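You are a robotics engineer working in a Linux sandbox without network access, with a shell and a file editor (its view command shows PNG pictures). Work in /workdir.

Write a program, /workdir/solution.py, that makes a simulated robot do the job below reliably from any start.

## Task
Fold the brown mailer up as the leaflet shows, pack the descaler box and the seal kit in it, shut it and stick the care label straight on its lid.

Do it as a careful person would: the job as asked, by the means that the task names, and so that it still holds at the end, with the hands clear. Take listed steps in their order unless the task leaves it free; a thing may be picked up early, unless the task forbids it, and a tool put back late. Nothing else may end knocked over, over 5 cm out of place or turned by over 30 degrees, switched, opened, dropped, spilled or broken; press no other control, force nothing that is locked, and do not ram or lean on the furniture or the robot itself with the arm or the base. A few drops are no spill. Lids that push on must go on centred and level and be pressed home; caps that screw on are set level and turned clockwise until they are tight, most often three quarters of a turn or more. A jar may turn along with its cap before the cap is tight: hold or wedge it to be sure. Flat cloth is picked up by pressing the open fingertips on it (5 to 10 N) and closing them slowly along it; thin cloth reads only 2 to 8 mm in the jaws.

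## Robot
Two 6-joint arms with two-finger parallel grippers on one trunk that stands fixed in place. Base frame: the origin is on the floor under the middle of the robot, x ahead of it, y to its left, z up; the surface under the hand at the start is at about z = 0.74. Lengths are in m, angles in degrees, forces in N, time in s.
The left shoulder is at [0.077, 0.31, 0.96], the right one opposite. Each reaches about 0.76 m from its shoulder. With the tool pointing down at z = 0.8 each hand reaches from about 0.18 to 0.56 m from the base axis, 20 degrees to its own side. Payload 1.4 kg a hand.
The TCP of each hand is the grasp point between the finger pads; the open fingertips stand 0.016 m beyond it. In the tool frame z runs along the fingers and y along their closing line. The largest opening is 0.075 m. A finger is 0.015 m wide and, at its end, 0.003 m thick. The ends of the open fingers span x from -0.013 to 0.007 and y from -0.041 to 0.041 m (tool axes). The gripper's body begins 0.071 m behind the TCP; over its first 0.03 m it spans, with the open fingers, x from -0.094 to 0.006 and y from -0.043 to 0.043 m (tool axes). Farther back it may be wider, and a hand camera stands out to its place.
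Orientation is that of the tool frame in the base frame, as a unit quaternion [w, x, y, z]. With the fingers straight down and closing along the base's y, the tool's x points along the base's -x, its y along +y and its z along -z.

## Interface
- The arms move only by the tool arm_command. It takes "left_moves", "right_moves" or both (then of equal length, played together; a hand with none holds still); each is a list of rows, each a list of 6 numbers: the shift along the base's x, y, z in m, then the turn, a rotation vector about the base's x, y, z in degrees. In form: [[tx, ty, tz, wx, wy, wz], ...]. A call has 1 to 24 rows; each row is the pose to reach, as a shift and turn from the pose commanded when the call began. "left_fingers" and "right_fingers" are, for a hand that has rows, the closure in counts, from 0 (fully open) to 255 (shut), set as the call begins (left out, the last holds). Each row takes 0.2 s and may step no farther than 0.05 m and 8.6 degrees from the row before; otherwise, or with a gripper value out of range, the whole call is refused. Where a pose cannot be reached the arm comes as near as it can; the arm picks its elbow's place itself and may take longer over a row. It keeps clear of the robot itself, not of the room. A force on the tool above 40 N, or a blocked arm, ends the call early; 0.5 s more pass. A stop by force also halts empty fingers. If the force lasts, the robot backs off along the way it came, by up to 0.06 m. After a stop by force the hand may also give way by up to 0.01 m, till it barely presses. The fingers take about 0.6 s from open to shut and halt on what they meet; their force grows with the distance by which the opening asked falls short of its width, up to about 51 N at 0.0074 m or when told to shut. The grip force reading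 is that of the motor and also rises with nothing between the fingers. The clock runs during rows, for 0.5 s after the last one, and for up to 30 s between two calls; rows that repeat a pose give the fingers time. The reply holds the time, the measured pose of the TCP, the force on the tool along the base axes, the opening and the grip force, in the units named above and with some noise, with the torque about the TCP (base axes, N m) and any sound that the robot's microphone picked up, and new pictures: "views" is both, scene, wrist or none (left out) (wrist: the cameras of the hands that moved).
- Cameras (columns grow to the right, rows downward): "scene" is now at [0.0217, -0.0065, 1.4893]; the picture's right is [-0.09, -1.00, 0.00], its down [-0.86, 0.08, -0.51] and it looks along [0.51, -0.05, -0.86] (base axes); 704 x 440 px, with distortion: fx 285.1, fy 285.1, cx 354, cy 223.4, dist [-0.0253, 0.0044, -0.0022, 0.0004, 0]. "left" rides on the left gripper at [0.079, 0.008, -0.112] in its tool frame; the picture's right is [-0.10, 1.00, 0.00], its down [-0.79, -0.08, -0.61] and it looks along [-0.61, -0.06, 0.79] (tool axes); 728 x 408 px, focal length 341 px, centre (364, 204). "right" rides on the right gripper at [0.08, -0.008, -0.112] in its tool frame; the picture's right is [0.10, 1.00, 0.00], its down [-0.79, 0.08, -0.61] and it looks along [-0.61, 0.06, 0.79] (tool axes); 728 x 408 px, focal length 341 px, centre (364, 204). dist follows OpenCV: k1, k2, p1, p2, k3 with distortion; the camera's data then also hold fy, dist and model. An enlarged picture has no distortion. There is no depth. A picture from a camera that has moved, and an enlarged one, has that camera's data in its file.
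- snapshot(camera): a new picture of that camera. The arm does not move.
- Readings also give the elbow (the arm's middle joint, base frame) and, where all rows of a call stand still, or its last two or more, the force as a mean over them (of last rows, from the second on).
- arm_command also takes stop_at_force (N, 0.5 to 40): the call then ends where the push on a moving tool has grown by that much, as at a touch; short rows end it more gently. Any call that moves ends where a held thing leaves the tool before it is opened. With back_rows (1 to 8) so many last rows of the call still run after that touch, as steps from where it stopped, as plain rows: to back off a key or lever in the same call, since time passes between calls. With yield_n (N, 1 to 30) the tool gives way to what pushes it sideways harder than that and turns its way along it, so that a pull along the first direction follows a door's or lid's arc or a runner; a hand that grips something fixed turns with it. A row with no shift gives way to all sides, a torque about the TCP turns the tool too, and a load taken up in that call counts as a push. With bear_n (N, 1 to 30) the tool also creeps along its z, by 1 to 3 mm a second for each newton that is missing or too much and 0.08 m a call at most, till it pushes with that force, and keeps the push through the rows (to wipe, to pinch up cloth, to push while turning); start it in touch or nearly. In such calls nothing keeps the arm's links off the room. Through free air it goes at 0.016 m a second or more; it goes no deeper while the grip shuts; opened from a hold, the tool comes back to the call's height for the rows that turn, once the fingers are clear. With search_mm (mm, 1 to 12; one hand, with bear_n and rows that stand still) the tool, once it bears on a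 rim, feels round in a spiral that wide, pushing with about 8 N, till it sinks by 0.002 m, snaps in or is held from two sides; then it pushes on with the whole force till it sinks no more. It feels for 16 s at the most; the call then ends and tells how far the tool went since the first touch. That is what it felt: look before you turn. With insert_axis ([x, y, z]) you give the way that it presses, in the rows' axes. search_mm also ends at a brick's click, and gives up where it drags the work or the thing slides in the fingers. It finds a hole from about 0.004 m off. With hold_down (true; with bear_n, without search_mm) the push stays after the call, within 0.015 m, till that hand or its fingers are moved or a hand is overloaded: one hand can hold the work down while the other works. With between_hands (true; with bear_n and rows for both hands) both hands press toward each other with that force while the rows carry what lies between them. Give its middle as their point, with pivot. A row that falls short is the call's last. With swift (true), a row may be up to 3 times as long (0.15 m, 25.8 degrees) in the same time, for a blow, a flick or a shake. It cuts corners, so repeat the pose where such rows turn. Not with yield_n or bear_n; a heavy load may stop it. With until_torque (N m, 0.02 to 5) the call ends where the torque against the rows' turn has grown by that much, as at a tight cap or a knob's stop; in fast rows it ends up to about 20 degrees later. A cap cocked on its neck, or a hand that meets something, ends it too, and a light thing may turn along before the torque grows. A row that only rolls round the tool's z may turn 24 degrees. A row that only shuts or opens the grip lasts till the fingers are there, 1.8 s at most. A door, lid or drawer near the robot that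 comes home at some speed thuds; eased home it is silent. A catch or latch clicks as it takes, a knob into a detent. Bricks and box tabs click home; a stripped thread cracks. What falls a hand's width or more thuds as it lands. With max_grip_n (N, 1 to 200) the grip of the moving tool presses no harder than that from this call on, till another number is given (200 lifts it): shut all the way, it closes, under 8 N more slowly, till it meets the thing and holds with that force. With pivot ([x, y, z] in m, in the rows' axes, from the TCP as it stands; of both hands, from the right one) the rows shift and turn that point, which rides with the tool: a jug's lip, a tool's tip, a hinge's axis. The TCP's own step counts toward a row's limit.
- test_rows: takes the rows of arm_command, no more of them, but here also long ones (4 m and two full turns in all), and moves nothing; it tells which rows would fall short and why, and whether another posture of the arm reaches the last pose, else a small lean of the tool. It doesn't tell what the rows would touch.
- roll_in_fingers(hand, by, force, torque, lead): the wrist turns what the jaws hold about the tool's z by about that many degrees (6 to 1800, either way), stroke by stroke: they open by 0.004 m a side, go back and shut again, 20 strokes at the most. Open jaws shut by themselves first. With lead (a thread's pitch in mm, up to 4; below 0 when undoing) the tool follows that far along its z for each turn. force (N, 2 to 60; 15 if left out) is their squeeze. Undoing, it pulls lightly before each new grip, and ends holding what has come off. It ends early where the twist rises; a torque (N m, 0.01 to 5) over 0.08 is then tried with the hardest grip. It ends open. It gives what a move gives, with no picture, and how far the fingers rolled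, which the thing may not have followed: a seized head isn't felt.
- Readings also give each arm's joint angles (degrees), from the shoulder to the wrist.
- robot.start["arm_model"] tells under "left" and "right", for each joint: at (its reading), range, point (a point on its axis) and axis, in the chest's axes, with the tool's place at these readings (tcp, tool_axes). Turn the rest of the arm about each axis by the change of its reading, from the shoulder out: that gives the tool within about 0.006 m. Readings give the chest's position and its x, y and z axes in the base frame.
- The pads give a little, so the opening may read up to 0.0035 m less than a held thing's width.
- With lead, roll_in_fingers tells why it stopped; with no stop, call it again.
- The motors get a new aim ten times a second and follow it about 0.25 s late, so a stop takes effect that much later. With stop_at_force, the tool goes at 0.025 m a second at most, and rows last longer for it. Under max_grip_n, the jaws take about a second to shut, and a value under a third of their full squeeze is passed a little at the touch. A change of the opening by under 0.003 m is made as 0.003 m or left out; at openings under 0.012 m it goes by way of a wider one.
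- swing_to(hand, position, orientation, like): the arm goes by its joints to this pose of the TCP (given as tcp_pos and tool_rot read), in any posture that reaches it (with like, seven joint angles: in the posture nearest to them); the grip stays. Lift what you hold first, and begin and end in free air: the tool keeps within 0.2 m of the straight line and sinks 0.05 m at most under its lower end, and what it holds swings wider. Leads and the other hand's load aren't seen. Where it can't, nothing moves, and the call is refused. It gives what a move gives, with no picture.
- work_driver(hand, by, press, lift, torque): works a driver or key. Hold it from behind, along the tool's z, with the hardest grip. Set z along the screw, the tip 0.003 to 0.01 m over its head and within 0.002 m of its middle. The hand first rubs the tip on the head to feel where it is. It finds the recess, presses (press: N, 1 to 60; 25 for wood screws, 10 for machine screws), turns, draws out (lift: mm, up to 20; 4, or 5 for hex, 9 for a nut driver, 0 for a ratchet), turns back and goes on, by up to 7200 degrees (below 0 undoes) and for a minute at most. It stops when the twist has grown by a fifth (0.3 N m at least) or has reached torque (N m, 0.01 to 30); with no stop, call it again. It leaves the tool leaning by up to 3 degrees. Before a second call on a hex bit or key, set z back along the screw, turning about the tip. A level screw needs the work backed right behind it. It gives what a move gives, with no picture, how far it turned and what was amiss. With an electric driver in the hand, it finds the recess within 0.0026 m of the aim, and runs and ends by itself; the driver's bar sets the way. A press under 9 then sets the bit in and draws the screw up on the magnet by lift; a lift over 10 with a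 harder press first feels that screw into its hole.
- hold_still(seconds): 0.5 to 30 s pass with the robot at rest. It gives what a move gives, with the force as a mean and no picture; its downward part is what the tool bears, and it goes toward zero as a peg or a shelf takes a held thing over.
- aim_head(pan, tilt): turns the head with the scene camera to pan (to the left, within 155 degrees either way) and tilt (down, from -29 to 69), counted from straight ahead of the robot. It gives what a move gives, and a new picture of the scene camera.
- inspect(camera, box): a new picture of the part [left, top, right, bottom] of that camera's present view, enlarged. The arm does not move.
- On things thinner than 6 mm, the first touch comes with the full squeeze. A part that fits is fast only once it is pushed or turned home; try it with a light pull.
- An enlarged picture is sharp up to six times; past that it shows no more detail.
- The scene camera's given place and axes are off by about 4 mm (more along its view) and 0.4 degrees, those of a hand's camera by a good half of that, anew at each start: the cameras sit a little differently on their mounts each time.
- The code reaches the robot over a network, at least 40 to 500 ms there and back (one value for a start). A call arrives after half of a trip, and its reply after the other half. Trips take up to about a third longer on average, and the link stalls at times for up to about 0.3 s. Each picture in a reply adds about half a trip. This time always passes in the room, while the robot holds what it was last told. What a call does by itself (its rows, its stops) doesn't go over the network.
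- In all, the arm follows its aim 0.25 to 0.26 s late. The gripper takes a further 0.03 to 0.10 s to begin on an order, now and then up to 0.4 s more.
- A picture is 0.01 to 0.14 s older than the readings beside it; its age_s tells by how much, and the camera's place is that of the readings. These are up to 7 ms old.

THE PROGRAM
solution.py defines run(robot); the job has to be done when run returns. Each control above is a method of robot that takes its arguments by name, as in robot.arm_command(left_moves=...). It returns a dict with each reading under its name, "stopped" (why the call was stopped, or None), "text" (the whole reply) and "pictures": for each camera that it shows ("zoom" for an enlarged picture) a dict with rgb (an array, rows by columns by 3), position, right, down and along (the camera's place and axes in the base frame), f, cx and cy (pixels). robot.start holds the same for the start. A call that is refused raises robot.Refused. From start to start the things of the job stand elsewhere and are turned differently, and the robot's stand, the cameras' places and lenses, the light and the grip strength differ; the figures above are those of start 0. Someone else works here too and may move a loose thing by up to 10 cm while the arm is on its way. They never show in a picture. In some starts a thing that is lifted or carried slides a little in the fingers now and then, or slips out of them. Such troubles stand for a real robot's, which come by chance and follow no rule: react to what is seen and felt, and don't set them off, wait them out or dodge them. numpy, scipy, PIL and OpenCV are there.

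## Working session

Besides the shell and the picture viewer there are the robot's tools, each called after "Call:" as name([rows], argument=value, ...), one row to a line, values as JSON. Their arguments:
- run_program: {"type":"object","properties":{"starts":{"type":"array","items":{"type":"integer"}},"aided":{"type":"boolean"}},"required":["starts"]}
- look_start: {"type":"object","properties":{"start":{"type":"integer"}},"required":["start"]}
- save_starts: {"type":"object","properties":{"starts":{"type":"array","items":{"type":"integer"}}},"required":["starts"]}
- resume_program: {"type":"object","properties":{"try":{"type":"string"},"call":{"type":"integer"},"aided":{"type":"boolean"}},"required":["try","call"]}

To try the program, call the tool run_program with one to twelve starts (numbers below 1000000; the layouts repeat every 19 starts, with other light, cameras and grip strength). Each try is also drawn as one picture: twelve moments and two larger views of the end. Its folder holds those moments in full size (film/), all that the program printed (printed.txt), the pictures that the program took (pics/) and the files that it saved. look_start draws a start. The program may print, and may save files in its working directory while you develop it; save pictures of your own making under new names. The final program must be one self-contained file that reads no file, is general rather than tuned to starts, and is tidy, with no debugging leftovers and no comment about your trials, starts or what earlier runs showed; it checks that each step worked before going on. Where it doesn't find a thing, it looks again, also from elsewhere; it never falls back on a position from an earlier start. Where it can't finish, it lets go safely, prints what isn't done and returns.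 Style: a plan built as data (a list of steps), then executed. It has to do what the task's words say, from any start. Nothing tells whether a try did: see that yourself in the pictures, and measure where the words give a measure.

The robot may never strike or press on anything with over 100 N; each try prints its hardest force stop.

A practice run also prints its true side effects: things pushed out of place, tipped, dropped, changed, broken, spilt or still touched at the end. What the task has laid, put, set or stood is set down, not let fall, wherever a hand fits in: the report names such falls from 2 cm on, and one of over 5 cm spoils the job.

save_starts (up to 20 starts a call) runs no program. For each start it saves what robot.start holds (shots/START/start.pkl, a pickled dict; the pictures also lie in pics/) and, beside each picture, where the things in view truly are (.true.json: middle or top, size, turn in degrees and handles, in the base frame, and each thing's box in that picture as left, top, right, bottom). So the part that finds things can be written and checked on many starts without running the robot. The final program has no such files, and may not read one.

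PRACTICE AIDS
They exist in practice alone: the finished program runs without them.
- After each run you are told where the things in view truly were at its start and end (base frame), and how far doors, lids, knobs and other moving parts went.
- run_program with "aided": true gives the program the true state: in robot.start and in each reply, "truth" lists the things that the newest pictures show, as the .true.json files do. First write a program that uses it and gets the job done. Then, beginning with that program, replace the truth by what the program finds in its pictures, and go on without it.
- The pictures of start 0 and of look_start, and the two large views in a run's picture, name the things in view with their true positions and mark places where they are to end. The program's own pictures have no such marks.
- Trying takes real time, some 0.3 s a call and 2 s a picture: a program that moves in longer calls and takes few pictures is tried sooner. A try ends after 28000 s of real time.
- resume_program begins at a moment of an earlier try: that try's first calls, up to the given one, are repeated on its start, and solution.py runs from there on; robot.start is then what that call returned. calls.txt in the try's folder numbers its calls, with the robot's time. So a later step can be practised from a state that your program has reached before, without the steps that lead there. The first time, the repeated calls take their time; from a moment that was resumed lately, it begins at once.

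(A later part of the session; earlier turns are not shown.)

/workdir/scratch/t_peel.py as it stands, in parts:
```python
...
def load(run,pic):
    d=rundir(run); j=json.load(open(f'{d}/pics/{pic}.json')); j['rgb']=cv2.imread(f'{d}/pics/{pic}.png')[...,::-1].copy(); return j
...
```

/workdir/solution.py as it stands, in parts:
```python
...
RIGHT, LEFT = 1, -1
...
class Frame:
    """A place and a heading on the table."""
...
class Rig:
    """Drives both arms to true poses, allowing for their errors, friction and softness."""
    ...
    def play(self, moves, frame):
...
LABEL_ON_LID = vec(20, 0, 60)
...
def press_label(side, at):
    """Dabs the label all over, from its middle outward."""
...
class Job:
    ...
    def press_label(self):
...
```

```bash
cd /workdir; tail -12 runs/099_start1007/calls.txt | cut -c1-400; cat runs/099_start1007/printed.txt | tail; ls runs/099_start1007 | head -20; cat src/z_dev.py; cat exp/peel2.py
```

```text
495 1184.3 s arm_command
496 1186.3 s arm_command
497 1187.0 s swing_to
498 1187.8 s swing_to
499 1189.4 s arm_command
500 1196.3 s arm_command
501 1198.3 s arm_command
502 1200.3 s arm_command
503 1201.1 s swing_to
504 1201.8 s swing_to
505 1203.4 s arm_command
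506 1207.2 s arm_command
Trying again to press the label on, as arm_command was refused: the controller broke the call off; the robot may have moved.
Stopped, as arm_command was refused: the controller broke the call off; the robot may have moved. Not done: press the label on; take the hands away.
calls.txt
film
film.png
pics
printed.txt
solution.py
# ---- development harness
import pickle, time, traceback, os
np.set_printoptions(precision=1, suppress=True, linewidth=200)
SHORT = lambda n: ''.join(w[0] for w in n.split()) if ' ' in n else n
DEV = dict(calls=0, looks=[], t0=time.time(), log=[], step='')
def T(rig): return {t['name']: t for t in rig.reply_any.get('truth') or []} if hasattr(rig, 'reply_any') else {}
_call = Rig.call
def call(self, name, **k):
    DEV['calls'] += 1; r = _call(self, name, **k); self.reply_any = {'truth': r.get('truth')} if name != 'test_rows' else getattr(self, 'reply_any', {})
    extra = name != 'test_rows' and [l for l in r.get('text', '').split('\n') if re.search('heard|short|reach|meet|leant|stopped in', l)]
    if name == 'test_rows' and 'would fall short' in r['text']: print(' (eased)', end='')
    if extra: print('   !', DEV['calls'], ' / '.join(extra)[:230])
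    DEV['log'].append((DEV['calls'], DEV['step'], name, {a: b for a, b in k.items() if 'moves' not in a}, {a: b for a, b in r.items() if a not in ('pictures',)}, {s: self.arms[s].true_pose(self.read_joints(s)) for s in HAND}, {s: self.arms[s].true_pose(self.joints[s]) for s in HAND}))
    for t in r.get('truth') or []:
        if 'centre' in t and not t['name'].startswith('brown mailer ') and t['name'] in ('brown mailer', 'seal kit', 'descaler box', 'care label', 'care set board', 'label feeder'):
            c = np.array(t['centre']) * 1000; o = DEV.setdefault('where', {}).get(t['name']); DEV['where'][t['name']] = c; DEV.setdefault('first', {}).setdefault(t['name'], c); DEV.setdefault('last', {})[t['name']] = t
            near = min(np.linalg.norm(self.reading(s)[0] + TABLE_TOP - c) for s in HAND)
            if o is not None and np.linalg.norm(c - o) > 8 and (t['name'] in ('care set board', 'label feeder') or near > 40) and not ('slide' in DEV['step'] and t['name'] == 'brown mailer' and name == 'arm_command' and len(k) > 3): DEV.setdefault('moved', []).append(f"#{DEV['calls']} {t['name']} {(c - o).round()} near {near:.0f} in {DEV['step']}")
    DEV.setdefault('angles', {}).update(true_angles(T(self)))
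    return r
Rig.call = call
def true_angles(t):
    a = {n: t['brown mailer ' + n] for n in PANELS if 'brown mailer ' + n in t}
    return {n: v['now'] for n, v in a.items() if 'now' in v}
_fm = find_mailer
def find_mailer(view, table, on_table, balls, frame, expected, loose, locked):
    t0 = time.time(); out = _fm(view, table, on_table, balls, frame, expected, loose, locked); t = T(DEV['job'].rig); ta = DEV.get('angles', {}); m = t.get('brown mailer')
    e = vec(*(out[0].origin[:2] - np.array(m['centre'][:2]) * 1000), wrap(out[0].yaw - m['yaw'])) if m else None
    print(f"  #{DEV['calls']} {out[0].pose} e{e} s{out[2]:.2f}", ' '.join(f"{SHORT(n)}={out[1].get(n, 0):.0f}/{ta.get(n, np.nan):.0f}" for n in PANELS if n in loose or abs(ta.get(n, out[1].get(n, 0)) - out[1].get(n, 0)) > (13 if 'inner' in n or 'top' in n else 6)))
    DEV['looks'].append(dict(call=DEV['calls'], step=DEV['step'], view=tuple(view), table=table, frame=frame.pose, expected=expected, former=dict(DEV['job'].angles), loose=loose, locked=set(locked), truth=t, out=(out[0].pose, out[1], out[2])))
    return out
_Room = Room.__init__
def room_init(self, view, table, mailer, goods, label):
    goods = list(goods); _Room(self, view, table, mailer, goods, label)
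    DEV.setdefault('rooms', []).append(dict(view=tuple(view), table=table, frame=DEV['job'].frame.pose, goods=[g.pose for g in goods], label=label and label.pose, truth=T(DEV['job'].rig)))
Room.__init__ = room_init
_wp = Room.work_place
def work_place(self, arms, stages, now):
    g, least = _wp(self, arms, stages, now); print('  goal', g.pose, self.mailer_margins(stages[0].rim, g).round(), *(self.hand_margins(arms[s], stages[0].poses[s], g).round() for s in HAND), f'{least:.2f} now {self.work_strain(arms, stages, now):.2f}'); return g, least
def spy(cls, name, show):
    f = getattr(cls, name)
    def g(self, *a):
        r = f(self, *a); print(' ', name, show(r, *a)); return r
    setattr(cls, name, g)
spy(Job, 'lies_in_tray', lambda r, n: r); spy(Job, 'peel_label', lambda r, g, l: (r, tuple(g), l.pose))
_hoa = Rig.height_over_aim
def hoa(self, side):
    r = _hoa(self, side)
    if self.state(side, AHEAD)[0][2] > 40: print(f' h{r:.1f}', end='')
    return r
Rig.height_over_aim = hoa
spy(Room, 'edge_to_shove', lambda r, *a: r and r.pose)
_rl = refind_label
def refind_label(view, frame, height, doubt):
    r = _rl(view, frame, height, doubt)
    if doubt != .1 or height != FEEDER.height: print('  label', frame.into(r.frame.origin), round(wrap(r.frame.yaw - frame.yaw), 1), round(r.bottom), round(r.share, 2))
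    return r
Room.work_place = work_place
_sight = Arm.sight
def sight(self, view, joints, faces):
    before = self.true_pose(joints)[0]; b = self.true_view(view, joints); ok = _sight(self, view, joints, faces)
    if ok: s = self.sightings[-1]; a = self.true_view(view, joints); d = lambda v: np.linalg.norm(s.place + s.axes @ v.axes.T @ (before - v.place) - before); print(f' cal {d(b):.1f}>{d(a):.1f}', end='')
    else: print(' cal X', end='')
    return ok
Arm.sight = sight
_touch = Arm.touch
def touch(self, joints):
    low = lambda: (lambda p: (p[0] + (FINGERTIP + BLADE) @ p[1].T)[:, 2].min())(self.true_pose(joints)); a = low(); _touch(self, joints); print(f' touch {a:.1f}>{low():.1f}', end='')
Arm.touch = touch
def plain(o):
    if isinstance(o, tuple) and hasattr(o, '_fields'): return ('NT', type(o).__name__, [plain(v) for v in o])
    if isinstance(o, (list, tuple)): return type(o)(plain(v) for v in o)
    if isinstance(o, dict): return {k: plain(v) for k, v in o.items()}
    if type(o).__name__ in ('Job', 'Rig', 'Arm', 'Room', 'Frame'): return ('OB', type(o).__name__, {k: plain(v) for k, v in o.__dict__.items() if k not in ('robot', 'reply')})
    return o
def unplain(o):
    if isinstance(o, tuple) and len(o) == 3 and isinstance(o[0], str) and o[0] == 'NT': return globals()[o[1]](*map(unplain, o[2]))
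    if isinstance(o, tuple) and len(o) == 3 and isinstance(o[0], str) and o[0] == 'OB': c = globals()[o[1]]; x = c.__new__(c); x.__dict__.update(unplain(o[2])); return x
    if isinstance(o, (list, tuple)): return type(o)(unplain(v) for v in o)
    if isinstance(o, dict): return {k: unplain(v) for k, v in o.items()}
    return o
def tr(job, *names):
    t = T(job.rig); return ' '.join(f"{n[:4]} {job.frame.into(np.array(t[n]['centre']) * 1000 - TABLE_TOP).round()} y{wrap(t[n]['yaw'] - job.frame.yaw):.0f} t{t[n]['tilt']}" for n in names or ('seal kit', 'descaler box', 'care label') if n in t)
def keep(job, tag, side=None, names=()):
    v = job.hand_view(side) if side else job.close_up(job.frame, job.angles); a = job.rig.arms[side or 1]
    pickle.dump(dict(view=tuple(v), truth=T(job.rig), frame=job.frame.pose, table=job.table, pose=a.true_pose(job.rig.read_joints(side or 1))), open(f'k_{tag}.pkl', 'wb'))
    print(' #', DEV['calls'], tag, tr(job, *names), 'w', round(job.rig.opening(-1), 1), round(job.rig.opening(1), 1))
def stepwise(job, moves, frame=None, tag=None, every=0):
    frame = frame or job.frame; n = 0
    for m in moves:
        (side, ways), = m.ways.items()
        for k, w in enumerate(ways):
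            job.rig.play([m._replace(ways={side: [w]}, wait=m.wait * (k == len(ways) - 1))], frame); n += 1
            if every and n % every == 0: keep(job, f'{tag}{n}'); keep(job, f'{tag}{n}h', side)
_bo = Job.back_off
def back_off(self): DEV.setdefault('retries', []).append(f"{DEV['calls']} {DEV['step']}"); _bo(self)
Job.back_off = back_off
def dump(job, tag): pickle.dump((DEV['step'], DEV['calls'], plain(job)), open(f"{tag}_{DEV['calls']}.pkl", 'wb'))
def steps(job, first, last):
    for s in PLAN[[first in s.task for s in PLAN].index(True):[last in s.task for s in PLAN].index(True) + 1]:
        DEV['step'] = s.task; print(s.task); s.action(job, *s.arguments)
def run(robot):
    first = 0
    if RESUME:
        task, DEV['calls'], job = pickle.load(open('/workdir/runs/' + RESUME, 'rb')); job = unplain(job); job.rig.robot, job.rig.reply = robot, robot.start
        first = [s.task for s in PLAN].index(FROM or task) + (not FROM)
        job.__dict__ = {**Job(robot).__dict__, **job.__dict__}; job.rig.__dict__ = {**Rig(robot).__dict__, **job.rig.__dict__}
    else: job = Job(robot)
    DEV['job'] = job; end = 'DONE'
    try:
        if 'experiment' in globals(): experiment(job); return
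        for n, step in list(enumerate(PLAN))[first:]:
            DEV['step'] = step.task; print(f'\n[{n}] {step.task}', end=''); job.attempt(step)
            pickle.dump((step.task, DEV['calls'], plain(job)), open(f"s{n:02d}_{DEV['calls']}.pkl", 'wb'))
            if UNTIL and UNTIL in step.task: break
    except Trouble as e: end = f'TROUBLE in [{n}] {DEV["step"]}: {e}' if 'experiment' not in globals() else f'TROUBLE {e}'
    except Exception: end = 'CRASH ' + traceback.format_exc()[-700:]
    finally:
        pickle.dump((DEV['step'], DEV['calls'], plain(job)), open(f"end_{DEV['calls']}.pkl", 'wb'))
        for l in DEV['looks'] + DEV.get('rooms', []): l['view'] = (cv2.imencode('.png', l['view'][0])[1],) + l['view'][1:]
        pickle.dump({k: DEV.get(k) for k in ('looks', 'rooms', 'log')}, open('dev.pkl', 'wb'))
        print('MOVED', *DEV.get('moved', []), sep='\n  ')
        L = DEV.get('last', {}); summary = ''
        if 'brown mailer' in L:
            m = L['brown mailer']; F = Frame(*np.array(m['centre'][:2]) * 1000, m['yaw'])
            summary = f'box {F.pose} ' + ' '.join(f"{n[:4]} {F.into(np.array(L[n]['centre']) * 1000 - TABLE_TOP).round()} y{wrap(L[n]['yaw'] - F.yaw):.0f} t{L[n]['tilt']}" for n in ('seal kit', 'descaler box', 'care label') if n in L)
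            summary += ' ' + ' '.join(f'{SHORT(n)}={v:.0f}' for n, v in DEV['angles'].items() if abs(v - 90) > 3.5 and abs(v) > 2)
        print('\n' + '=' * PAD + '\n', end, 'calls', DEV['calls'], 'real', round(time.time() - DEV['t0']), 'sim', job.rig.reply['t'], 'clicks', job.rig.clicks, 'retries', DEV.get('retries', []), summary)
def run(robot):
    job=Job(robot); rig=job.rig; out=[]
    tcp,tool=rig.arms[1].true_pose(rig.read_joints(1)); tip=tcp+tool@FINGERTIP
    yaw=heading(tool@Z)-90; F=Frame(*tip[:2],yaw).shifted(-1.2,12.5); at=vec(0,0,tip[2])
    try:
        g=LabelGrip(SW,SL)
        rig.play([move(RIGHT,[LabelGrip(0,36).way(at,-40,3)],step=8)],F)
        rig.play(g.approach(at),F)
        for m in g.peel(at+vec(0,DV,DZ)):
            try: rig.play([m],F)
            except Trouble as e: out.append(str(e))
            r=rig.reply; tcp,tool=rig.arms[1].true_pose(rig.read_joints(1)); d=F.into(tcp+tool@FINGERTIP)-at
            p=robot.snapshot(camera='right'); L=[t for t in p['truth'] if 'care label' in t['name']]; Fd=[t for t in p['truth'] if 'feeder' in t['name']]
            l=Frame(539,-341,-83).into(np.array(L[0]['centre'])*1000-(0,0,815)) if L else np.zeros(3)
            out.append(f"v{d[1]:.0f} z{d[2]:.0f} w{r['right_grip_width']*1000:.1f} L{l[1]:.0f},{l[2]:.0f} "+(f"y{L[0]['yaw']+83:.0f} t{L[0]['tilt']}" if L else '')+(f" fd{(Fd[0]['centre'][0]-.598)*1000:.0f}" if Fd else ''))
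    finally: print('='*1900); print(' | '.join(out))
```

```bash
cd /workdir; cat src/b_arm.py; cat tools/L.py
```

```text
# ---------------------------------------------------------------- the arms

SHOULDER_OFFSET, UPPER_ARM, FOREARM, WRIST = 20, 264, vec(245, 0, 60), 74
ELBOW_STRAIGHT = -np.degrees(np.arctan2(FOREARM[0], FOREARM[2]))
TOOL_AT_ZERO = np.column_stack([-Z, Y, X])
WRIST_TO_TCP = vec(43.9, 0, 166.4)
FINGERTIP = vec(.5, 0, 16)
BLADE = vec(*[(x, way * half, -back) for x, back, half in ((6.5, 0, 1.7), (-5.5, 0, 1.7), (7, 8, 3.1), (-12.8, 8, 3.1))
              for way in (1, -1)])
PRESSED_CARD = 1
LINK_MASSES = vec(1.47, .98, .47, .4, .6)
JOINT_STIFFNESS = vec(80, 80, 80, 20, 10, 10) * 1000
JOINT_FRICTION = vec(.14, .4, .24, .33, .22, .18)
# An arm's errors: joint offsets, the shoulder's shift and turn, the camera's, and four joints' sag.
USUAL_ERRORS = np.r_[np.zeros(18), .05, .08, .35, .3]
ERROR_SPREAD = vec(.7, .7, .7, 2, 2, 2.5, 8, 8, 5, .6, .6, .6, 2, 2, 2, .22, .22, .22, .06, .08, .35, .3)
# Balls that roughly fill a hand: their middles in the tool's frame, and their radii.
HAND_BALLS = vec((-4, 0, 2, 15), (-20, 0, -30, 30), *((x, y, -82, 36) for x in (-18, -70) for y in (-22, 22)),
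                 (-44, 0, -125, 42), (-44, 0, -166, 45), (20, 0, -135, 14), (48, 0, -128, 14), (80, 0, -118, 22))
Sighting = namedtuple("Sighting", "joints mount_place mount_axes place axes weight")


class Arm:
    """Kinematics of one arm, as its motors read it and as its hand camera shows it to be."""

    def __init__(self, side, start):
        model = start["arm_model"][HAND[side]]
        chest = np.array(start["chest position"]) * 1000 - TABLE_TOP
        self.base = chest + np.array(model["point"][0]) * (1000, 1000, 0)
        ranges = np.delete(np.array(model["range"]), 2, 0) - vec(0, 0, 90, 0, 90, 0)[:, None]
        self.low, self.high = np.sort(ranges * vec(side, 1, 1, 1, side, side)[:, None]).T
        self.low[2] = max(self.low[2], ELBOW_STRAIGHT + 5)
        self.errors = USUAL_ERRORS
        self.sightings = self.touches = ()

    def chain(self, joints):
        """Points on the six joint axes with the TCP after them, the axes, and the tool's orientation."""
        yaw, shoulder, elbow, pitch, swing, roll = np.moveaxis(joints, -1, 0)
        plane = turn(Z, yaw)
        wrist = plane @ turn(Y, shoulder + elbow + pitch)
        tool = wrist @ turn(Z, -swing) @ turn(X, roll) @ TOOL_AT_ZERO
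        links = [np.broadcast_to(self.base, tool.shape[:-1]), plane @ X * SHOULDER_OFFSET,
                 plane @ turn(Y, shoulder) @ Z * UPPER_ARM, plane @ turn(Y, shoulder + elbow) @ FOREARM,
                 wrist @ X * WRIST, np.zeros(tool.shape[:-1]), tool @ WRIST_TO_TCP]
        axes = [plane @ Z, plane @ Y, plane @ Y, plane @ Y, -wrist @ Z, tool @ Z]
        return np.cumsum(links, 0), np.array(axes), tool

    def forward(self, joints):
        points, _, tool = self.chain(joints)
        return points[-1], tool

    def inverse(self, tcp, tool):
        """Joint angles for poses of the TCP; nan where they are out of reach."""
        wrist = tcp - tool @ WRIST_TO_TCP - self.base
        yaw = heading(wrist)
        rest = turn(Z, -yaw) @ tool @ TOOL_AT_ZERO.T
        swing = np.arcsin(np.clip(-rest[..., 1, 0], -1, 1))
        slope = np.arctan2(-rest[..., 2, 0], rest[..., 0, 0])
        roll = np.arctan2(-rest[..., 1, 2], rest[..., 1, 1])
        out = np.hypot(wrist[..., 0], wrist[..., 1]) - SHOULDER_OFFSET - WRIST * np.cos(slope)
        up = wrist[..., 2] + WRIST * np.sin(slope)
        forearm = np.linalg.norm(FOREARM)
        cosine = (out ** 2 + up ** 2 - UPPER_ARM ** 2 - forearm ** 2) / (2 * UPPER_ARM * forearm)
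        bend = np.arccos(np.where(np.abs(cosine) < 1, cosine, np.nan))
        shoulder = np.arctan2(out, up) - np.arctan2(forearm * np.sin(bend), UPPER_ARM + forearm * cosine)
        elbow = bend + np.radians(ELBOW_STRAIGHT)
        return np.stack([yaw, *np.degrees([shoulder, elbow, wrap(slope - shoulder - elbow, 2 * np.pi), swing, roll])], -1)

    def margin(self, joints):
        """Roughly how far the hand can go on before a joint is at its limit or the arm is stretched out."""
        to_limit = 3 * np.minimum(joints - self.low, self.high - joints).min(-1)
        to_stretch = (UPPER_ARM + np.linalg.norm(FOREARM)) / 8 * np.radians(joints[..., 2] - ELBOW_STRAIGHT) ** 2
        return np.nan_to_num(np.minimum(to_limit, to_stretch), nan=-270)

    def give(self, joints, force, point):
        """How far the soft joints give when they push with this force at this point of the tool."""
        points, axes, tool = self.chain(joints)
        lever = points[-1] + apply(tool, point) - points[:6]
        return np.degrees(np.moveaxis((np.cross(lever, force) * axes).sum(-1), 0, -1) / JOINT_STIFFNESS)

    def slack(self, joints, errors):
        """How far each joint truly stands from its reading."""
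        points, axes, tool = self.chain(joints)
        middles = [*(points[1:4] + points[2:5]) / 2, points[5], points[5] + tool @ Z * 85]
        slack = errors[:6] + 0 * joints
        for joint in (1, 2, 3, 4):
            moment = sum(np.cross(middle - points[joint], -.00981 * mass * Z)
                         for middle, mass in zip(middles[joint - 1:], LINK_MASSES[joint - 1:]))
            slack[..., joint] += errors[17 + joint] * (moment * axes[joint]).sum(-1)
        return slack

    def true_pose(self, joints, errors=None):
        errors = self.errors if errors is None else errors
        tcp, tool = self.forward(joints + self.slack(joints, errors))
        askew = from_rotvec(errors[9:12])
        return self.base + errors[6:9] + (tcp - self.base) @ askew.T, askew @ tool

    def joints_for(self, tcp, tool):
        """The joint readings at which the TCP truly is at these poses."""
        askew = from_rotvec(self.errors[9:12])
        joints = self.inverse(self.base + (tcp - self.base - self.errors[6:9]) @ askew, askew.T @ tool)
        return joints - self.slack(joints - self.errors[:6], self.errors)

    def balls(self, joints):
        """Middles and radii of balls that roughly fill the forearm and the hand."""
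        tcp, tool = self.true_pose(joints)
        points, axes, _ = self.chain(joints)
        links = [*np.linspace(*points[2:4], 7), points[4], points[4] - 50 * axes[4]]
        return [(at, 50) for at in links] + [(tcp + tool @ ball[:3], ball[3]) for ball in HAND_BALLS]

    def camera_pose(self, joints, mount_place, mount_axes, errors):
        tcp, tool = self.true_pose(joints, errors)
        return tcp + apply(tool, mount_place + errors[12:15]), tool @ from_rotvec(errors[15:18]) @ mount_axes

    def mount(self, view, joints):
        tcp, tool = self.forward(joints)
        return (view.place - tcp) @ tool, tool.T @ view.axes

    def true_view(self, view, joints):
        place, axes = self.camera_pose(joints, *self.mount(view, joints), self.errors)
        return view._replace(place=place, axes=axes)

    def sight(self, view, joints, faces):
        """Measures the camera's true pose by its picture of the flat blank, and learns from it."""
        believed = self.true_view(view, joints)
        fit = fit_rim(lit_warmth(view), .06, lambda change: (believed.moved(change), faces), np.zeros(6),
                      vec(20, 20, 20, 4, 4, 4), (40, 25, 12, 6, 4, 3) if len(self.sightings) < 3 else (15, 8, 4, 3))
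        if fit.matches < 130:
            return False
        measured = believed.moved(fit.values)
        # The arm also stands a little off in ways that no model catches, about its TCP.
        about_tcp = np.eye(6)
        about_tcp[:3, 3:] = -np.cross(np.eye(3), np.radians(self.true_pose(joints)[0] - measured.place)).T
        doubt = np.linalg.inv(fit.information) + about_tcp * vec(.5, .5, .4, .12, .12, .12) ** 2 @ about_tcp.T
        self.sightings += (Sighting(joints, *self.mount(view, joints), measured.place, measured.axes,
                                    np.linalg.inv(np.linalg.cholesky(doubt))),)
        self.learn()
        return True

    def touch(self, joints):
        """Learns from the closed fingers resting on the flat blank."""
        self.touches += (joints,)
        self.learn()

    def learn(self):
        """Fits the arm's errors to the camera poses that were measured and to the touches."""
        seen = Sighting(*map(np.array, zip(*self.sightings)))

        def misfit(errors):
            place, axes = self.camera_pose(seen.joints, seen.mount_place, seen.mount_axes, errors)
            off = np.hstack([place - seen.place, to_rotvec(axes @ seen.axes.transpose(0, 2, 1))])
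            heights = vec(*((tcp + (FINGERTIP + BLADE) @ tool.T)[:, 2].min() for tcp, tool in
                            (self.true_pose(joints, errors) for joints in self.touches)))
            return np.r_[(errors - USUAL_ERRORS) / ERROR_SPREAD, apply(seen.weight, off).ravel(), (heights - PRESSED_CARD) / .4]

        self.errors = least_squares(misfit, self.errors, loss="soft_l1", f_scale=2, max_nfev=15).x


import pickle,sys,glob,os
src=''.join(open(f).read() for f in sorted(glob.glob('/workdir/src/[a-y]_*.py'))); exec(src)
np.set_printoptions(precision=1,suppress=True,linewidth=200)
sys.path.insert(0,'/workdir/tools'); from montage import montage
def rundir(r):
    n,_,s=str(r).partition("."); return sorted(glob.glob(f"/workdir/runs/{int(n):03d}_start"+(s or "*")))[0]
def dev(r): return pickle.load(open(rundir(r)+'/dev.pkl','rb'))
def vw(l): return View(cv2.imdecode(l['view'][0],1),*l['view'][1:])
def draw(v,faces,col=(0,0,255),im=None):
    im=v.rgb[...,::-1].copy() if im is None else im
    for f in faces: cv2.polylines(im,[np.int32((v.project(f)-.5)*8)],True,col,1,cv2.LINE_AA,3)
    return im
def tang(t): return {n:t['brown mailer '+n]['now'] for n in PANELS if 'now' in t.get('brown mailer '+n,{})}
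_z=open('/workdir/src/z_dev.py').read(); exec(_z[_z.index('def plain'):_z.index('def tr(')])
def endjob(r): return unplain(pickle.load(open(glob.glob(rundir(r)+'/end_*.pkl')[0],'rb'))[2])
def joints(arm,side,moves,F):
    p=poses_of(moves,side); return arm.joints_for(F.out(p.tcp),F.axes@p.tool)
def picv(r,n):
    import json; from PIL import Image
    f=glob.glob(rundir(r)+f'/pics/{n:03d}_*.png')[0]; d=json.load(open(f[:-3]+'json')); d['rgb']=np.array(Image.open(f).convert('RGB')); return View.of(d)
```

```bash
cd /workdir; tail -40 runs/099_start1007/calls.txt | cut -c1-400; echo; tail -22 runs/099_start1008/calls.txt; ls runs/099_start1007/pics | tail -8; ls runs/099_start1007/film
```

```text
467 1123.8 s arm_command
468 1123.9 s inspect
469 1128.3 s arm_command
470 1129.7 s arm_command
471 1129.8 s snapshot
472 1130.7 s arm_command
473 1132.4 s arm_command
474 1134.8 s arm_command
475 1136.2 s arm_command
476 1139.6 s arm_command
477 1139.6 s snapshot
478 1145.0 s arm_command
479 1148.9 s arm_command
480 1149.8 s arm_command
481 1151.5 s arm_command
482 1153.7 s arm_command
483 1155.5 s arm_command
484 1155.6 s test_rows
485 1157.4 s arm_command
486 1158.6 s arm_command
487 1161.0 s arm_command
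488 1163.6 s arm_command
489 1166.5 s arm_command
490 1172.0 s arm_command
491 1174.7 s arm_command
492 1174.8 s inspect
493 1175.5 s inspect
494 1182.3 s arm_command
495 1184.3 s arm_command
496 1186.3 s arm_command
497 1187.0 s swing_to
498 1187.8 s swing_to
499 1189.4 s arm_command
500 1196.3 s arm_command
501 1198.3 s arm_command
502 1200.3 s arm_command
503 1201.1 s swing_to
504 1201.8 s swing_to
505 1203.4 s arm_command
506 1207.2 s arm_command

441 1076.7 s arm_command
442 1078.7 s arm_command
443 1078.8 s test_rows
444 1080.6 s arm_command
445 1081.8 s arm_command
446 1084.2 s arm_command
447 1087.0 s arm_command
448 1090.0 s arm_command
449 1095.4 s arm_command
450 1098.7 s arm_command
451 1098.8 s inspect
452 1099.6 s inspect
453 1104.6 s arm_command
454 1110.3 s arm_command
455 1115.7 s arm_command
456 1121.1 s arm_command
457 1126.6 s arm_command
458 1129.6 s arm_command
459 1129.8 s inspect
460 1130.5 s inspect
461 1131.6 s arm_command
462 1135.3 s arm_command
527_right.json
527_right.png
533_right.json
533_right.png
549_zoom.json
549_zoom.png
550_zoom.json
550_zoom.png
00_0s.png
01_36s.png
02_72s.png
03_129s.png
04_190s.png
05_283s.png
06_397s.png
07_549s.png
08_721s.png
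09_894s.png
10_1048s.png
11_1207s.png
```

View /workdir/runs/099_start1007/film/11_1207s.png

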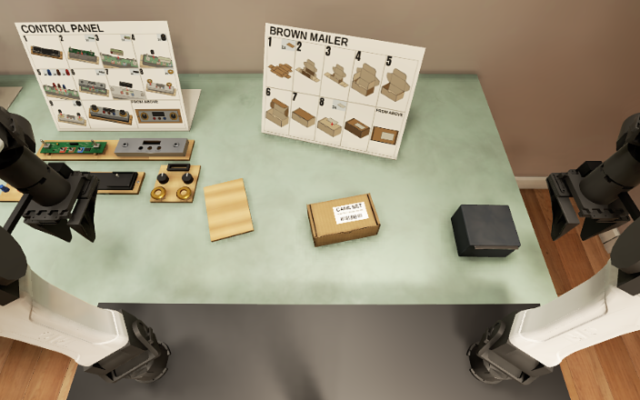

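```bash
cd /workdir; cat > exp/probe7.py <<'E'
def run(robot):
    out=[]
    def show(r):
        out.append(' '.join(f"{h} {np.round(np.array(r[h+'_tcp_pos'])*1000)} {r[h+'_joint angles']}" for h in ('left','right'))+f" stop={r.get('stopped')} "+' / '.join(l for l in r['text'].split('\n') if re.search('short|reach|meet|leant|stopped',l)))
    r=robot.hold_still(seconds=.5); show(r)
    print('='*1900); print('\n'.join(out))
E
(cat src/[a-y]_*.py exp/probe7.py) > solution.py; cat runs/099_start1007/pics/550_zoom.json | head -30
```

```text
{"position": [0.0214, 0.0001, 1.4885], "right": [0.0007, -1.0, 0.0], "down": [-0.8652, -0.0006, -0.5013], "along": [0.5013, 0.0003, -0.8652], "f": 1874.1, "cx": 232.0, "cy": 134.9, "age_s": 0.047}
```

```bash
cd /workdir; cat > exp/probe7.py <<'E'
def run(robot):
    out=[]
    np.set_printoptions(precision=1,suppress=True,linewidth=200)
    def show(tag,r):
        out.append(tag+f" t{r['t']} "+' '.join(f"{h} {np.round(np.array(r[h+'_tcp_pos'])*1000)} {r[h+'_joint angles']}" for h in ('left','right'))+f" stop={r.get('stopped')} "+' / '.join(l for l in r['text'].split('\n') if re.search('short|reach|meet|leant|stopped',l)))
    try:
        r=robot.hold_still(seconds=.5); show('rest',r)
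        import pickle
        st=pickle.load(open('/workdir/shots/0/start.pkl','rb'))
        start={**st,**{k:v for k,v in r.items()}}
        class R: pass
        robot.start=start
        rig=Rig(robot)
        m=[t for t in robot.snapshot(camera='scene')['truth'] if t['name']=='brown mailer'][0]
        F=Frame(*np.array(m['centre'][:2])*1000,m['yaw']); out.append(str(F.pose))
        _c=rig.call
        def call(name,**k):
            if name=='arm_command': out.append(str({a:(len(b),np.round(b[-1],3).tolist()) if 'moves' in a else b for a,b in k.items()}))
            r=_c(name,**k)
            if 't' in r: show(name,r)
            return r
        rig.call=call
        for mv in press_label(LEFT,LABEL_ON_LID)[:1]:
            try: rig.play([mv],F)
            except Trouble as e:
                out.append(str(e)); show('after',robot.hold_still(seconds=.5))
    except Exception:
        import traceback; out.append(traceback.format_exc())
    print('='*1900); print('\n'.join(out))
E
(cat src/[a-y]_*.py exp/probe7.py) > solution.py; ls shots | head -3
```

```text
0
1
10
```

Call:
resume_program(try="099_start1007", call=493, aided=true)

```text
start 1007: the program ran to its end; ended at 1182 s after 3 calls; force stops 0; side effects: none; picture: runs/114_start1007/film.png
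truly, at the start (base frame, m): brown mailer middle [0.326, -0.061, 0.741], turned -56.0 degrees; descaler box middle [0.409, 0.203, 0.757], turned -75.0 degrees; brown mailer inside top [0.329, -0.058, 0.742], turned -56.0 degrees; seal kit middle [0.489, 0.228, 0.757], turned -70.0 degrees; care label middle [0.295, -0.404, 0.815], turned -91.0 degrees; brown mailer left back ear middle [0.331, 0.062, 0.741], turned to 0.0 degrees (shut 90.0, open 0.0); brown mailer front wall middle [0.264, -0.102, 0.741], turned to 0.0 degrees (shut 90.0, open 0.0); brown mailer right front ear middle [0.32, -0.183, 0.741], turned to -0.0 degrees (shut 90.0, open 0.0); brown mailer left lid wing middle [0.397, 0.101, 0.741], turned to 0.0 degrees (shut 90.0, open 0.0); brown mailer right outer wall middle [0.387, -0.152, 0.741], turned to -0.0 degrees (shut 90.0, open 0.0); brown mailer left wall top middle [0.247, 0.056, 0.741], turned to -0.0 degrees (shut 90.0, open 0.0); brown mailer left outer wall middle [0.264, 0.03, 0.741], turned to -0.0 degrees (shut 90.0, open 0.0); brown mailer left inner wall middle [0.229, 0.082, 0.741], turned to -0.0 degrees (shut 90.0, open 0.0); brown mailer right wall top middle [0.405, -0.178, 0.741], turned to -0.0 degrees (shut 90.0, open 0.0); brown mailer back wall middle [0.388, -0.019, 0.741], turned to -0.0 degrees (shut 90.0, open 0.0); brown mailer right back ear middle [0.441, -0.101, 0.741], turned to 0.0 degrees (shut 90.0, open 0.0)
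truly, at the end (base frame, m): brown mailer middle [0.394, -0.058, 0.741], turned -78.0 degrees; descaler box middle [0.402, -0.086, 0.751], turned 12.0 degrees; brown mailer inside top [0.398, -0.057, 0.742], turned -78.0 degrees; seal kit middle [0.39, -0.03, 0.751], turned 12.0 degrees; care label middle [0.398, -0.076, 0.798], turned -78.0 degrees; brown mailer lid middle [0.394, -0.058, 0.797], turned to 91.5 degrees (shut 90.0, open 0.0); brown mailer tuck flap middle [0.35, -0.067, 0.769], turned to 88.1 degrees (shut 90.0, open 0.0); brown mailer front wall middle [0.348, -0.067, 0.77], turned to 89.3 degrees (shut 90.0, open 0.0); brown mailer right wall top middle [0.41, -0.135, 0.799], turned to 90.6 degrees (shut 90.0, open 0.0); brown mailer left wall top middle [0.377, 0.019, 0.799], turned to 93.8 degrees (shut 90.0, open 0.0); brown mailer back wall middle [0.438, -0.048, 0.77], turned to 91.1 degrees (shut 90.0, open 0.0); brown mailer right lid wing middle [0.409, -0.126, 0.776], turned to 96.2 degrees (shut 90.0, open 0.0); brown mailer left lid wing middle [0.379, 0.011, 0.776], turned to 96.2 degrees (shut 90.0, open 0.0); brown mailer right inner wall middle [0.41, -0.132, 0.771], turned to 88.7 degrees (shut 90.0, open 0.0); brown mailer left inner wall middle [0.378, 0.017, 0.77], turned to 85.5 degrees (shut 90.0, open 0.0); brown mailer right front ear middle [0.384, -0.14, 0.768], turned to 89.8 degrees (shut 90.0, open 0.0)
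truly, parts that move: brown mailer left back ear turns from 90 (shut) to 0 (open) degrees: 0 at the start, -30.7 to 166.1 on the way, 90 at the end; brown mailer front wall turns from 90 (shut) to 0 (open) degrees: 0 at the start, 0 to 154.7 on the way, 89.3 at the end; brown mailer right front ear turns from 90 (shut) to 0 (open) degrees: -0 at the start, -32.9 to 168.6 on the way, 89.8 at the end; brown mailer left lid wing turns from 90 (shut) to 0 (open) degrees: 0 at the start, -4.3 to 172 on the way, 96.2 at the end; brown mailer right outer wall turns from 90 (shut) to 0 (open) degrees: -0 at the start, -0.2 to 90.5 on the way, 89.6 at the end; brown mailer left wall top turns from 90 (shut) to 0 (open) degrees: -0 at the start, -0 to 101.9 on the way, 93.8 at the end; brown mailer left outer wall turns from 90 (shut) to 0 (open) degrees: -0 at the start, -0.4 to 90.5 on the way, 89.6 at the end; brown mailer left inner wall turns from 90 (shut) to 0 (open) degrees: -0 at the start, -0 to 109.3 on the way, 85.5 at the end
=========================================================================================================================================================================================================================================================================================================================================================================================================================================================================================================================================================================================================================================================================================================================================================================================================================================================================================================================================================================================================================================================================================================================================================================================================================================================================================================================================================================================================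===================================================================================================================================================================================================================================================================================================================================================================================================================================================================================================================================================================
rest t1177.1 left [374.  78. 886.] [24.9, 20.3, 0.0, 105.2, 39.5, 54.6, -50.4] right [ 272. -477.  945.] [-36.1, 10.8, 0.0, 100.7, 70.3, 87.4, -36.0] stop=None 
[394. -58. -78.]
{'left_fingers': 255, 'left_moves': (21, [0.003, -0.148, -0.035, 8.059, 23.262, 89.262])}
arm_command t1182.0 left [376. -69. 851.] [46.7, 37.2, 0.0, 86.2, 35.2, 95.2, 59.8] right [ 272. -477.  945.] [-36.1, 10.8, 0.0, 100.7, 70.3, 87.4, -36.0] stop=None
```

```bash
cd /workdir; cat > exp/probe7b.py <<'E'
def run(robot):
    out=[]
    np.set_printoptions(precision=1,suppress=True,linewidth=200)
    def show(tag,r):
        out.append(tag+f" t{r.get('t')} "+' '.join(f"{h} {np.round(np.array(r[h+'_tcp_pos'])*1000)} {r[h+'_joint angles']} F{r[h+'_wrist_force']}" for h in ('left',))+f" stop={r.get('stopped')} "+' / '.join(l for l in r['text'].split('\n') if re.search('short|reach|meet|leant|stopped',l)))
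    try:
        out.append(str({k:str(v)[:200] for k,v in robot.start.items() if k in ('text','t','stopped')}))
        r=robot.hold_still(seconds=.5); show('rest',r)
        r=robot.arm_command(left_moves=[[0,0,0,0,0,0]]*2); show('zero',r)
        r=robot.arm_command(left_moves=[[0,0,0.01,0,0,0]]*2); show('up',r)
    except Exception:
        import traceback; out.append(traceback.format_exc())
    print('='*1900); print('\n'.join(out))
E
(cat src/[a-y]_*.py exp/probe7b.py) > solution.py
```

```text
(no output)
```

Call:
resume_program(try="099_start1007", call=494)

```text
start 1007: the program ran to its end; ended at 1180 s after 3 calls; force stops 0; side effects: none; picture: runs/115_start1007/film.png
truly, at the start (base frame, m): brown mailer middle [0.326, -0.061, 0.741], turned -56.0 degrees; descaler box middle [0.409, 0.203, 0.757], turned -75.0 degrees; brown mailer inside top [0.329, -0.058, 0.742], turned -56.0 degrees; seal kit middle [0.489, 0.228, 0.757], turned -70.0 degrees; care label middle [0.295, -0.404, 0.815], turned -91.0 degrees; brown mailer left back ear middle [0.331, 0.062, 0.741], turned to 0.0 degrees (shut 90.0, open 0.0); brown mailer front wall middle [0.264, -0.102, 0.741], turned to 0.0 degrees (shut 90.0, open 0.0); brown mailer right front ear middle [0.32, -0.183, 0.741], turned to -0.0 degrees (shut 90.0, open 0.0); brown mailer left lid wing middle [0.397, 0.101, 0.741], turned to 0.0 degrees (shut 90.0, open 0.0); brown mailer right outer wall middle [0.387, -0.152, 0.741], turned to -0.0 degrees (shut 90.0, open 0.0); brown mailer left wall top middle [0.247, 0.056, 0.741], turned to -0.0 degrees (shut 90.0, open 0.0); brown mailer left outer wall middle [0.264, 0.03, 0.741], turned to -0.0 degrees (shut 90.0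, open 0.0); brown mailer left inner wall middle [0.229, 0.082, 0.741], turned to -0.0 degrees (shut 90.0, open 0.0); brown mailer right wall top middle [0.405, -0.178, 0.741], turned to -0.0 degrees (shut 90.0, open 0.0); brown mailer back wall middle [0.388, -0.019, 0.741], turned to -0.0 degrees (shut 90.0, open 0.0); brown mailer right back ear middle [0.441, -0.101, 0.741], turned to 0.0 degrees (shut 90.0, open 0.0)
truly, at the end (base frame, m): brown mailer middle [0.394, -0.058, 0.741], turned -78.0 degrees; care label middle [0.398, -0.076, 0.798], turned -78.0 degrees; brown mailer left wall top middle [0.377, 0.019, 0.799], turned to 93.8 degrees (shut 90.0, open 0.0); brown mailer left outer wall middle [0.377, 0.022, 0.77], turned to 89.6 degrees (shut 90.0, open 0.0); brown mailer left lid wing middle [0.379, 0.011, 0.776], turned to 96.2 degrees (shut 90.0, open 0.0); brown mailer lid middle [0.394, -0.058, 0.797], turned to 91.5 degrees (shut 90.0, open 0.0); brown mailer back wall middle [0.438, -0.048, 0.77], turned to 91.1 degrees (shut 90.0, open 0.0); brown mailer front wall middle [0.348, -0.067, 0.77], turned to 89.3 degrees (shut 90.0, open 0.0); label feeder middle [0.355, -0.405, 0.777], turned -91.0 degrees; care set board middle [0.441, 0.247, 0.744], turned -73.0 degrees; brown mailer right wall top middle [0.41, -0.135, 0.799], turned to 90.6 degrees (shut 90.0, open 0.0); brown mailer right lid wing middle [0.409, -0.126, 0.776], turned to 96.2 degrees (shut 90.0, open 0.0); brown mailer right inner wall middle [0.41, -0.132, 0.771], turned to 88.7 degrees (shut 90.0, open 0.0); brown mailer right outer wall middle [0.411, -0.137, 0.77], turned to 89.6 degrees (shut 90.0, open 0.0); trim ring middle [0.481, 0.37, 0.758], turned -90.0 degrees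; panel dial middle [0.529, 0.37, 0.756], turned -90.0 degrees
truly, parts that move: brown mailer left back ear turns from 90 (shut) to 0 (open) degrees: 0 at the start, 0 to 0 on the way, 0 at the end; brown mailer front wall turns from 90 (shut) to 0 (open) degrees: 0 at the start, 0 to 89.3 on the way, 89.3 at the end; brown mailer right front ear turns from 90 (shut) to 0 (open) degrees: -0 at the start, -0 to -0 on the way, -0 at the end; brown mailer left lid wing turns from 90 (shut) to 0 (open) degrees: 0 at the start, 0 to 96.2 on the way, 96.2 at the end; brown mailer right outer wall turns from 90 (shut) to 0 (open) degrees: -0 at the start, -0 to 89.6 on the way, 89.6 at the end; brown mailer left wall top turns from 90 (shut) to 0 (open) degrees: -0 at the start, -0 to 93.8 on the way, 93.8 at the end; brown mailer left outer wall turns from 90 (shut) to 0 (open) degrees: -0 at the start, -0 to 89.6 on the way, 89.6 at the end; brown mailer left inner wall turns from 90 (shut) to 0 (open) degrees: -0 at the start, -0 to -0 on the way, -0 at the end
========================================================================================================================================================================================================================================================================================================================================================================================================================================================================================================================================================================================================================================================================================================================================================================================================================================================================================================================================================================================================================================================================================================================================================================================================================================================================================================================================================================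====================================================================================================================================================================================================================================================================================================================================================================================================================================================================================================================================================================================================
{'stopped': 'None', 'text': 't: 1177.3\nleft_tcp_pos: [0.3738, 0.0784, 0.8855]\nleft_tool_rot: [0.188, 0.608, 0.723, -0.267]\nleft_wrist_force: [0.0, 0.0, -1.2]\nleft_mean force: [0.14, -0.14, 0.35]\nleft_torque: [0.0, 0.03, 0.02]\nlef', 't': '1177.3'}
rest t1178.4 left [374.  78. 886.] [24.9, 20.3, 0.0, 105.2, 39.5, 54.6, -50.4] F[0.5, 0.3, 0.4] stop=None 
zero t1179.4 left [374.  78. 886.] [24.9, 20.3, 0.0, 105.2, 39.5, 54.6, -50.4] F[0.0, 0.5, 0.0] stop=None 
up t1180.4 left [372.  79. 892.] [24.9, 19.7, 0.0, 104.4, 41.5, 54.6, -50.4] F[0.8, 0.0, -0.8] stop=None
```

```bash
cd /workdir; cat scratch/t_g2.py; cat scratch/t_sl.py; cat tools/sub.py; ls runs | tail -40 | tr '\n' ' '
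```

```text
exec(open('/workdir/tools/L.py').read())
import json
rows=[]
def cands(view,table,p):
    seen=hues(view,table); colour=p*seen.pink; evidence=ramp(colour,.12,.05)+.3; out=[]
    top_=outline(bare_table(seen))
    for seed in blobs(view, evidence > .3, 26, GOODS.length * GOODS.width):
        if np.linalg.norm(seed.origin-vec(450,0,8))>650: continue
        pose,top=climb(lambda pose: overlap(view, evidence, block_faces(Frame(*pose), GOODS, 8)), seed.pose, (1, 1, 2))
        f=fit_block(view, colour, .07, pose, GOODS, 8, .1); m=cover(view,block_faces(f.frame,GOODS,8))
        out.append((*f.frame.pose[:2],f.share,cv2.mean(evidence,m)[0],cv2.mean(seen.light,m)[0],cv2.mean(colour,m)[0],cv2.mean(top_,m)[0]))
    return out
seenstarts=set()
for d in sorted(glob.glob('/workdir/runs/0[89]*_start*/dev.pkl'))[::-1]:
    s=d.split('_start')[1].split('/')[0]
    if s in seenstarts: continue
    D=pickle.load(open(d,'rb'))
    if not D.get('rooms'): continue
    seenstarts.add(s)
    for l in D['rooms'][:2]:
        v=vw(l)
        for n,p in PINKNESS.items():
            if n not in l['truth']: continue
            c=np.array(l['truth'][n]['centre'][:2])*1000
            for k in cands(v,l['table'],p): rows.append((int(s),p,np.linalg.norm(np.array(k[:2])-c)<25,*k))
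rows=np.array(rows,float); np.save('scratch/goods_c.npy',rows)
np.set_printoptions(precision=2)
for p in (-1,1):
    t=rows[(rows[:,1]==p)&(rows[:,2]==1)]; f=rows[(rows[:,1]==p)&(rows[:,2]==0)]
    print(p,len(t),'true min',t[:,5:].min(0),'max',t[:,5:].max(0))
    print(f[np.argsort(-f[:,5]*f[:,6])[:10]])
exec(open('/workdir/tools/L.py').read())
job=endjob('97.209'); arm=job.rig.arms[1]; arm.errors=USUAL_ERRORS
import json
for k in range(19):
    try: t={x['name']:x for x in (lambda j:[v for v in j.values() if isinstance(v,list)][0])(json.load(open(glob.glob(f'/workdir/shots/{k}/**/*scene*.true.json',recursive=True)[0])))}
    except Exception as e: print(k,e); continue
    if 'care label' not in t: print(k,'none'); continue
    L=t['care label']; F=Frame(*np.array(L['centre'][:2])*1000,L['yaw']); row=[]
    for swing in (-28,-15,0,15,28,45,60,90):
        ok=[s for s in range(0,50,2) if min(job.room.hand_margins(arm,poses_of(LabelGrip(swing,s).approach(75*Z)+LabelGrip(swing,s).peel(75*Z),1),F)[:2])>9]
        row.append(ok[0] if ok else '-')
    print(k,F.pose,*row)
def sub(p,*pairs):
    p='/workdir/src/'+p; s=open(p).read()
    for a,b in pairs:
        assert s.count(a)==1,(p,a,s.count(a)); s=s.replace(a,b)
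    open(p,'w').write(s)
096_start198 096_start199 096_start204 096_start208 097_start209 097_start210 097_start212 097_start216 097_start220 097_start222 097_start224 097_start227 098_start1005 098_start1006 099_start1007 099_start1008 099_start1009 099_start1010 099_start1011 099_start1012 099_start1013 099_start1014 099_start1015 099_start1016 100_start1011 101_start1011 102_start1010 103_start1010 104_start1010 105_start1010 106_start1010 107_start1010 108_start1010 109_start1010 110_start1010 111_start1010 112_start1010 113_start1010 114_start1007 115_start1007 
```

```bash
cd /workdir; python3 -c "
import numpy as np
np.set_printoptions(precision=2,suppress=True,linewidth=200)
rows=np.load('scratch/goods_c.npy')
for p in (-1,1):
    t=rows[(rows[:,1]==p)&(rows[:,2]==1)]; f=rows[(rows[:,1]==p)&(rows[:,2]==0)]
    print(p,len(t),'true min',t[:,5:].min(0),'max',t[:,5:].max(0), np.percentile(t[:,5],[5,25,50]), np.percentile(t[:,5]*t[:,6],[0,5,25,50]))
    f=f[f[:,9]>.5]; print(f[np.argsort(-f[:,5]*f[:,6])[:6]])
"; grep -h "lies_in_tray" runs/09[67]*/printed.txt | head -5; grep -n "LabelGrip\|peel_label" runs/09[67]*/printed.txt | cut -c1-220
```

```text
-1 62 true min [ 0.61  0.72 -0.38  0.26  1.  ] max [ 0.89  0.95 -0.22  0.32  1.  ] [0.63 0.65 0.71] [0.48 0.49 0.53 0.57]
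[[199.    -1.     0.   570.71 442.91   0.37   0.04  -0.42   0.11   1.  ]
 [199.    -1.     0.   568.89 438.78   0.4    0.02  -0.41   0.11   1.  ]
 [198.    -1.     0.   577.27 450.35   0.21  -0.    -0.32   0.09   1.  ]
 [222.    -1.     0.   518.24 344.06   0.41  -0.01  -0.36   0.1    1.  ]
 [210.    -1.     0.   570.92 490.21   0.35  -0.02  -0.44   0.1    1.  ]
 [196.    -1.     0.   569.23 453.88   0.39  -0.02  -0.44   0.1    1.  ]]
1 62 true min [ 0.53  0.83 -0.99  0.23  1.  ] max [ 0.93  1.2  -0.68  0.39  1.  ] [0.57 0.63 0.76] [0.44 0.5  0.66 0.77]
[[  11.      1.      0.    326.67 -337.54    0.39    0.2     0.14    0.11    1.  ]
 [  11.      1.      0.    328.43 -343.1     0.39    0.19    0.14    0.11    1.  ]
 [ 208.      1.      0.    512.28  554.51    0.59    0.01   -1.86    0.1     1.  ]
 [ 208.      1.      0.    515.6   554.04    0.65   -0.06   -1.84    0.1     1.  ]
 [  13.      1.      0.    563.96  521.86    0.49   -0.16   -1.51    0.09    1.  ]
 [  13.      1.      0.    562.33  537.92    0.46   -0.21   -1.44    0.09    1.  ]]
  lies_in_tray [25.5  0.6  0. ]
  lies_in_tray [-25.8   3.1   0. ]
[26] square the goods in the tray  lies_in_tray [29.3  1.8  0. ]
  lies_in_tray [-25.8   3.1   0. ]
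  lies_in_tray [25.8  3.5  0. ]
runs/096_start192/printed.txt:106:  peel_label (np.True_, (28, 40), array([ 321.5, -426.1,  -98.9]))
runs/096_start195/printed.txt:98:  peel_label (np.True_, (15, 35), array([ 475.6, -266. , -114.8]))
runs/096_start196/printed.txt:101:  peel_label (True, (0, 35), array([ 521.5, -354. , -107.2]))
runs/096_start198/printed.txt:100:  peel_label (True, (0, 35), array([ 464.9, -406.3,  -82.6]))
runs/096_start199/printed.txt:119:  peel_label (True, (0, 35), array([ 518.4, -322.9,  -97.7]))
runs/096_start204/printed.txt:104:  peel_label (True, (-15, 35), array([ 390. , -502.2,  -54.9]))
runs/097_start209/printed.txt:120:  peel_label (np.True_, (15, 46), array([ 291.4, -399. ,  -90.8]))
runs/097_start210/printed.txt:107:  peel_label (True, (15, 35), array([ 421. , -336.6,  -98.8]))
runs/097_start212/printed.txt:99:  peel_label (np.True_, (0, 35), array([ 540.2, -332.8,  -82.3]))
runs/097_start216/printed.txt:107:  peel_label (True, (0, 35), array([ 387.2, -357.7,  -62.2]))
runs/097_start220/printed.txt:106:  peel_label (True, (15, 40), array([ 309.3, -318.5,  -70.2]))
runs/097_start222/printed.txt:109:  peel_label (True, (0, 35), array([ 471.5, -420.9,  -79.8]))
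runs/097_start224/printed.txt:100:  peel_label (True, (0, 35), array([ 464.5, -456. ,  -90.9]))
runs/097_start227/printed.txt:98:  peel_label (True, (15, 35), array([ 311.4, -460.7,  -55.2]))
```

```bash
cd /workdir; time python3 scratch/t_sl.py
```

```text
0 [ 295. -404.  -91.] - - - - - 48 - -
1 [ 431. -333.  -98.] 24 32 32 24 20 10 12 -
2 [ 321. -427.  -99.] - - 36 44 40 34 44 -
3 [ 539. -341.  -83.] 20 18 14 10 4 0 - -
4 [ 494. -383. -126.] 6 12 20 24 26 24 18 -
5 [ 474. -271. -115.] - - 20 26 28 28 26 -
6 [ 523. -354. -107.] 14 18 20 20 16 10 4 -
7 [ 389. -364.  -62.] 32 18 16 14 10 - - -
8 [ 465. -409.  -83.] 26 22 14 8 4 10 - -
9 [ 521. -323.  -98.] 16 20 20 18 14 8 2 -
10 [ 416. -363.  -79.] 38 26 18 10 4 10 - -
11 [ 308. -315.  -71.] - - 36 38 26 26 - -
12 [ 466. -467.  -83.] 22 18 10 4 6 - - -
13 [ 475. -423.  -80.] 24 18 12 6 2 20 - -
14 [ 389. -513.  -55.] 8 6 14 40 - - - -
15 [ 463. -465.  -91.] 24 20 14 8 4 8 - -
16 [ 503. -453.  -81.] 20 16 8 4 0 - - -
17 [ 471. -325.  -95.] 22 24 24 22 16 8 10 -
18 [ 313. -463.  -55.] - 48 34 28 - - - -
real	0m11.418s
user	0m11.174s
sys	0m0.153s
```

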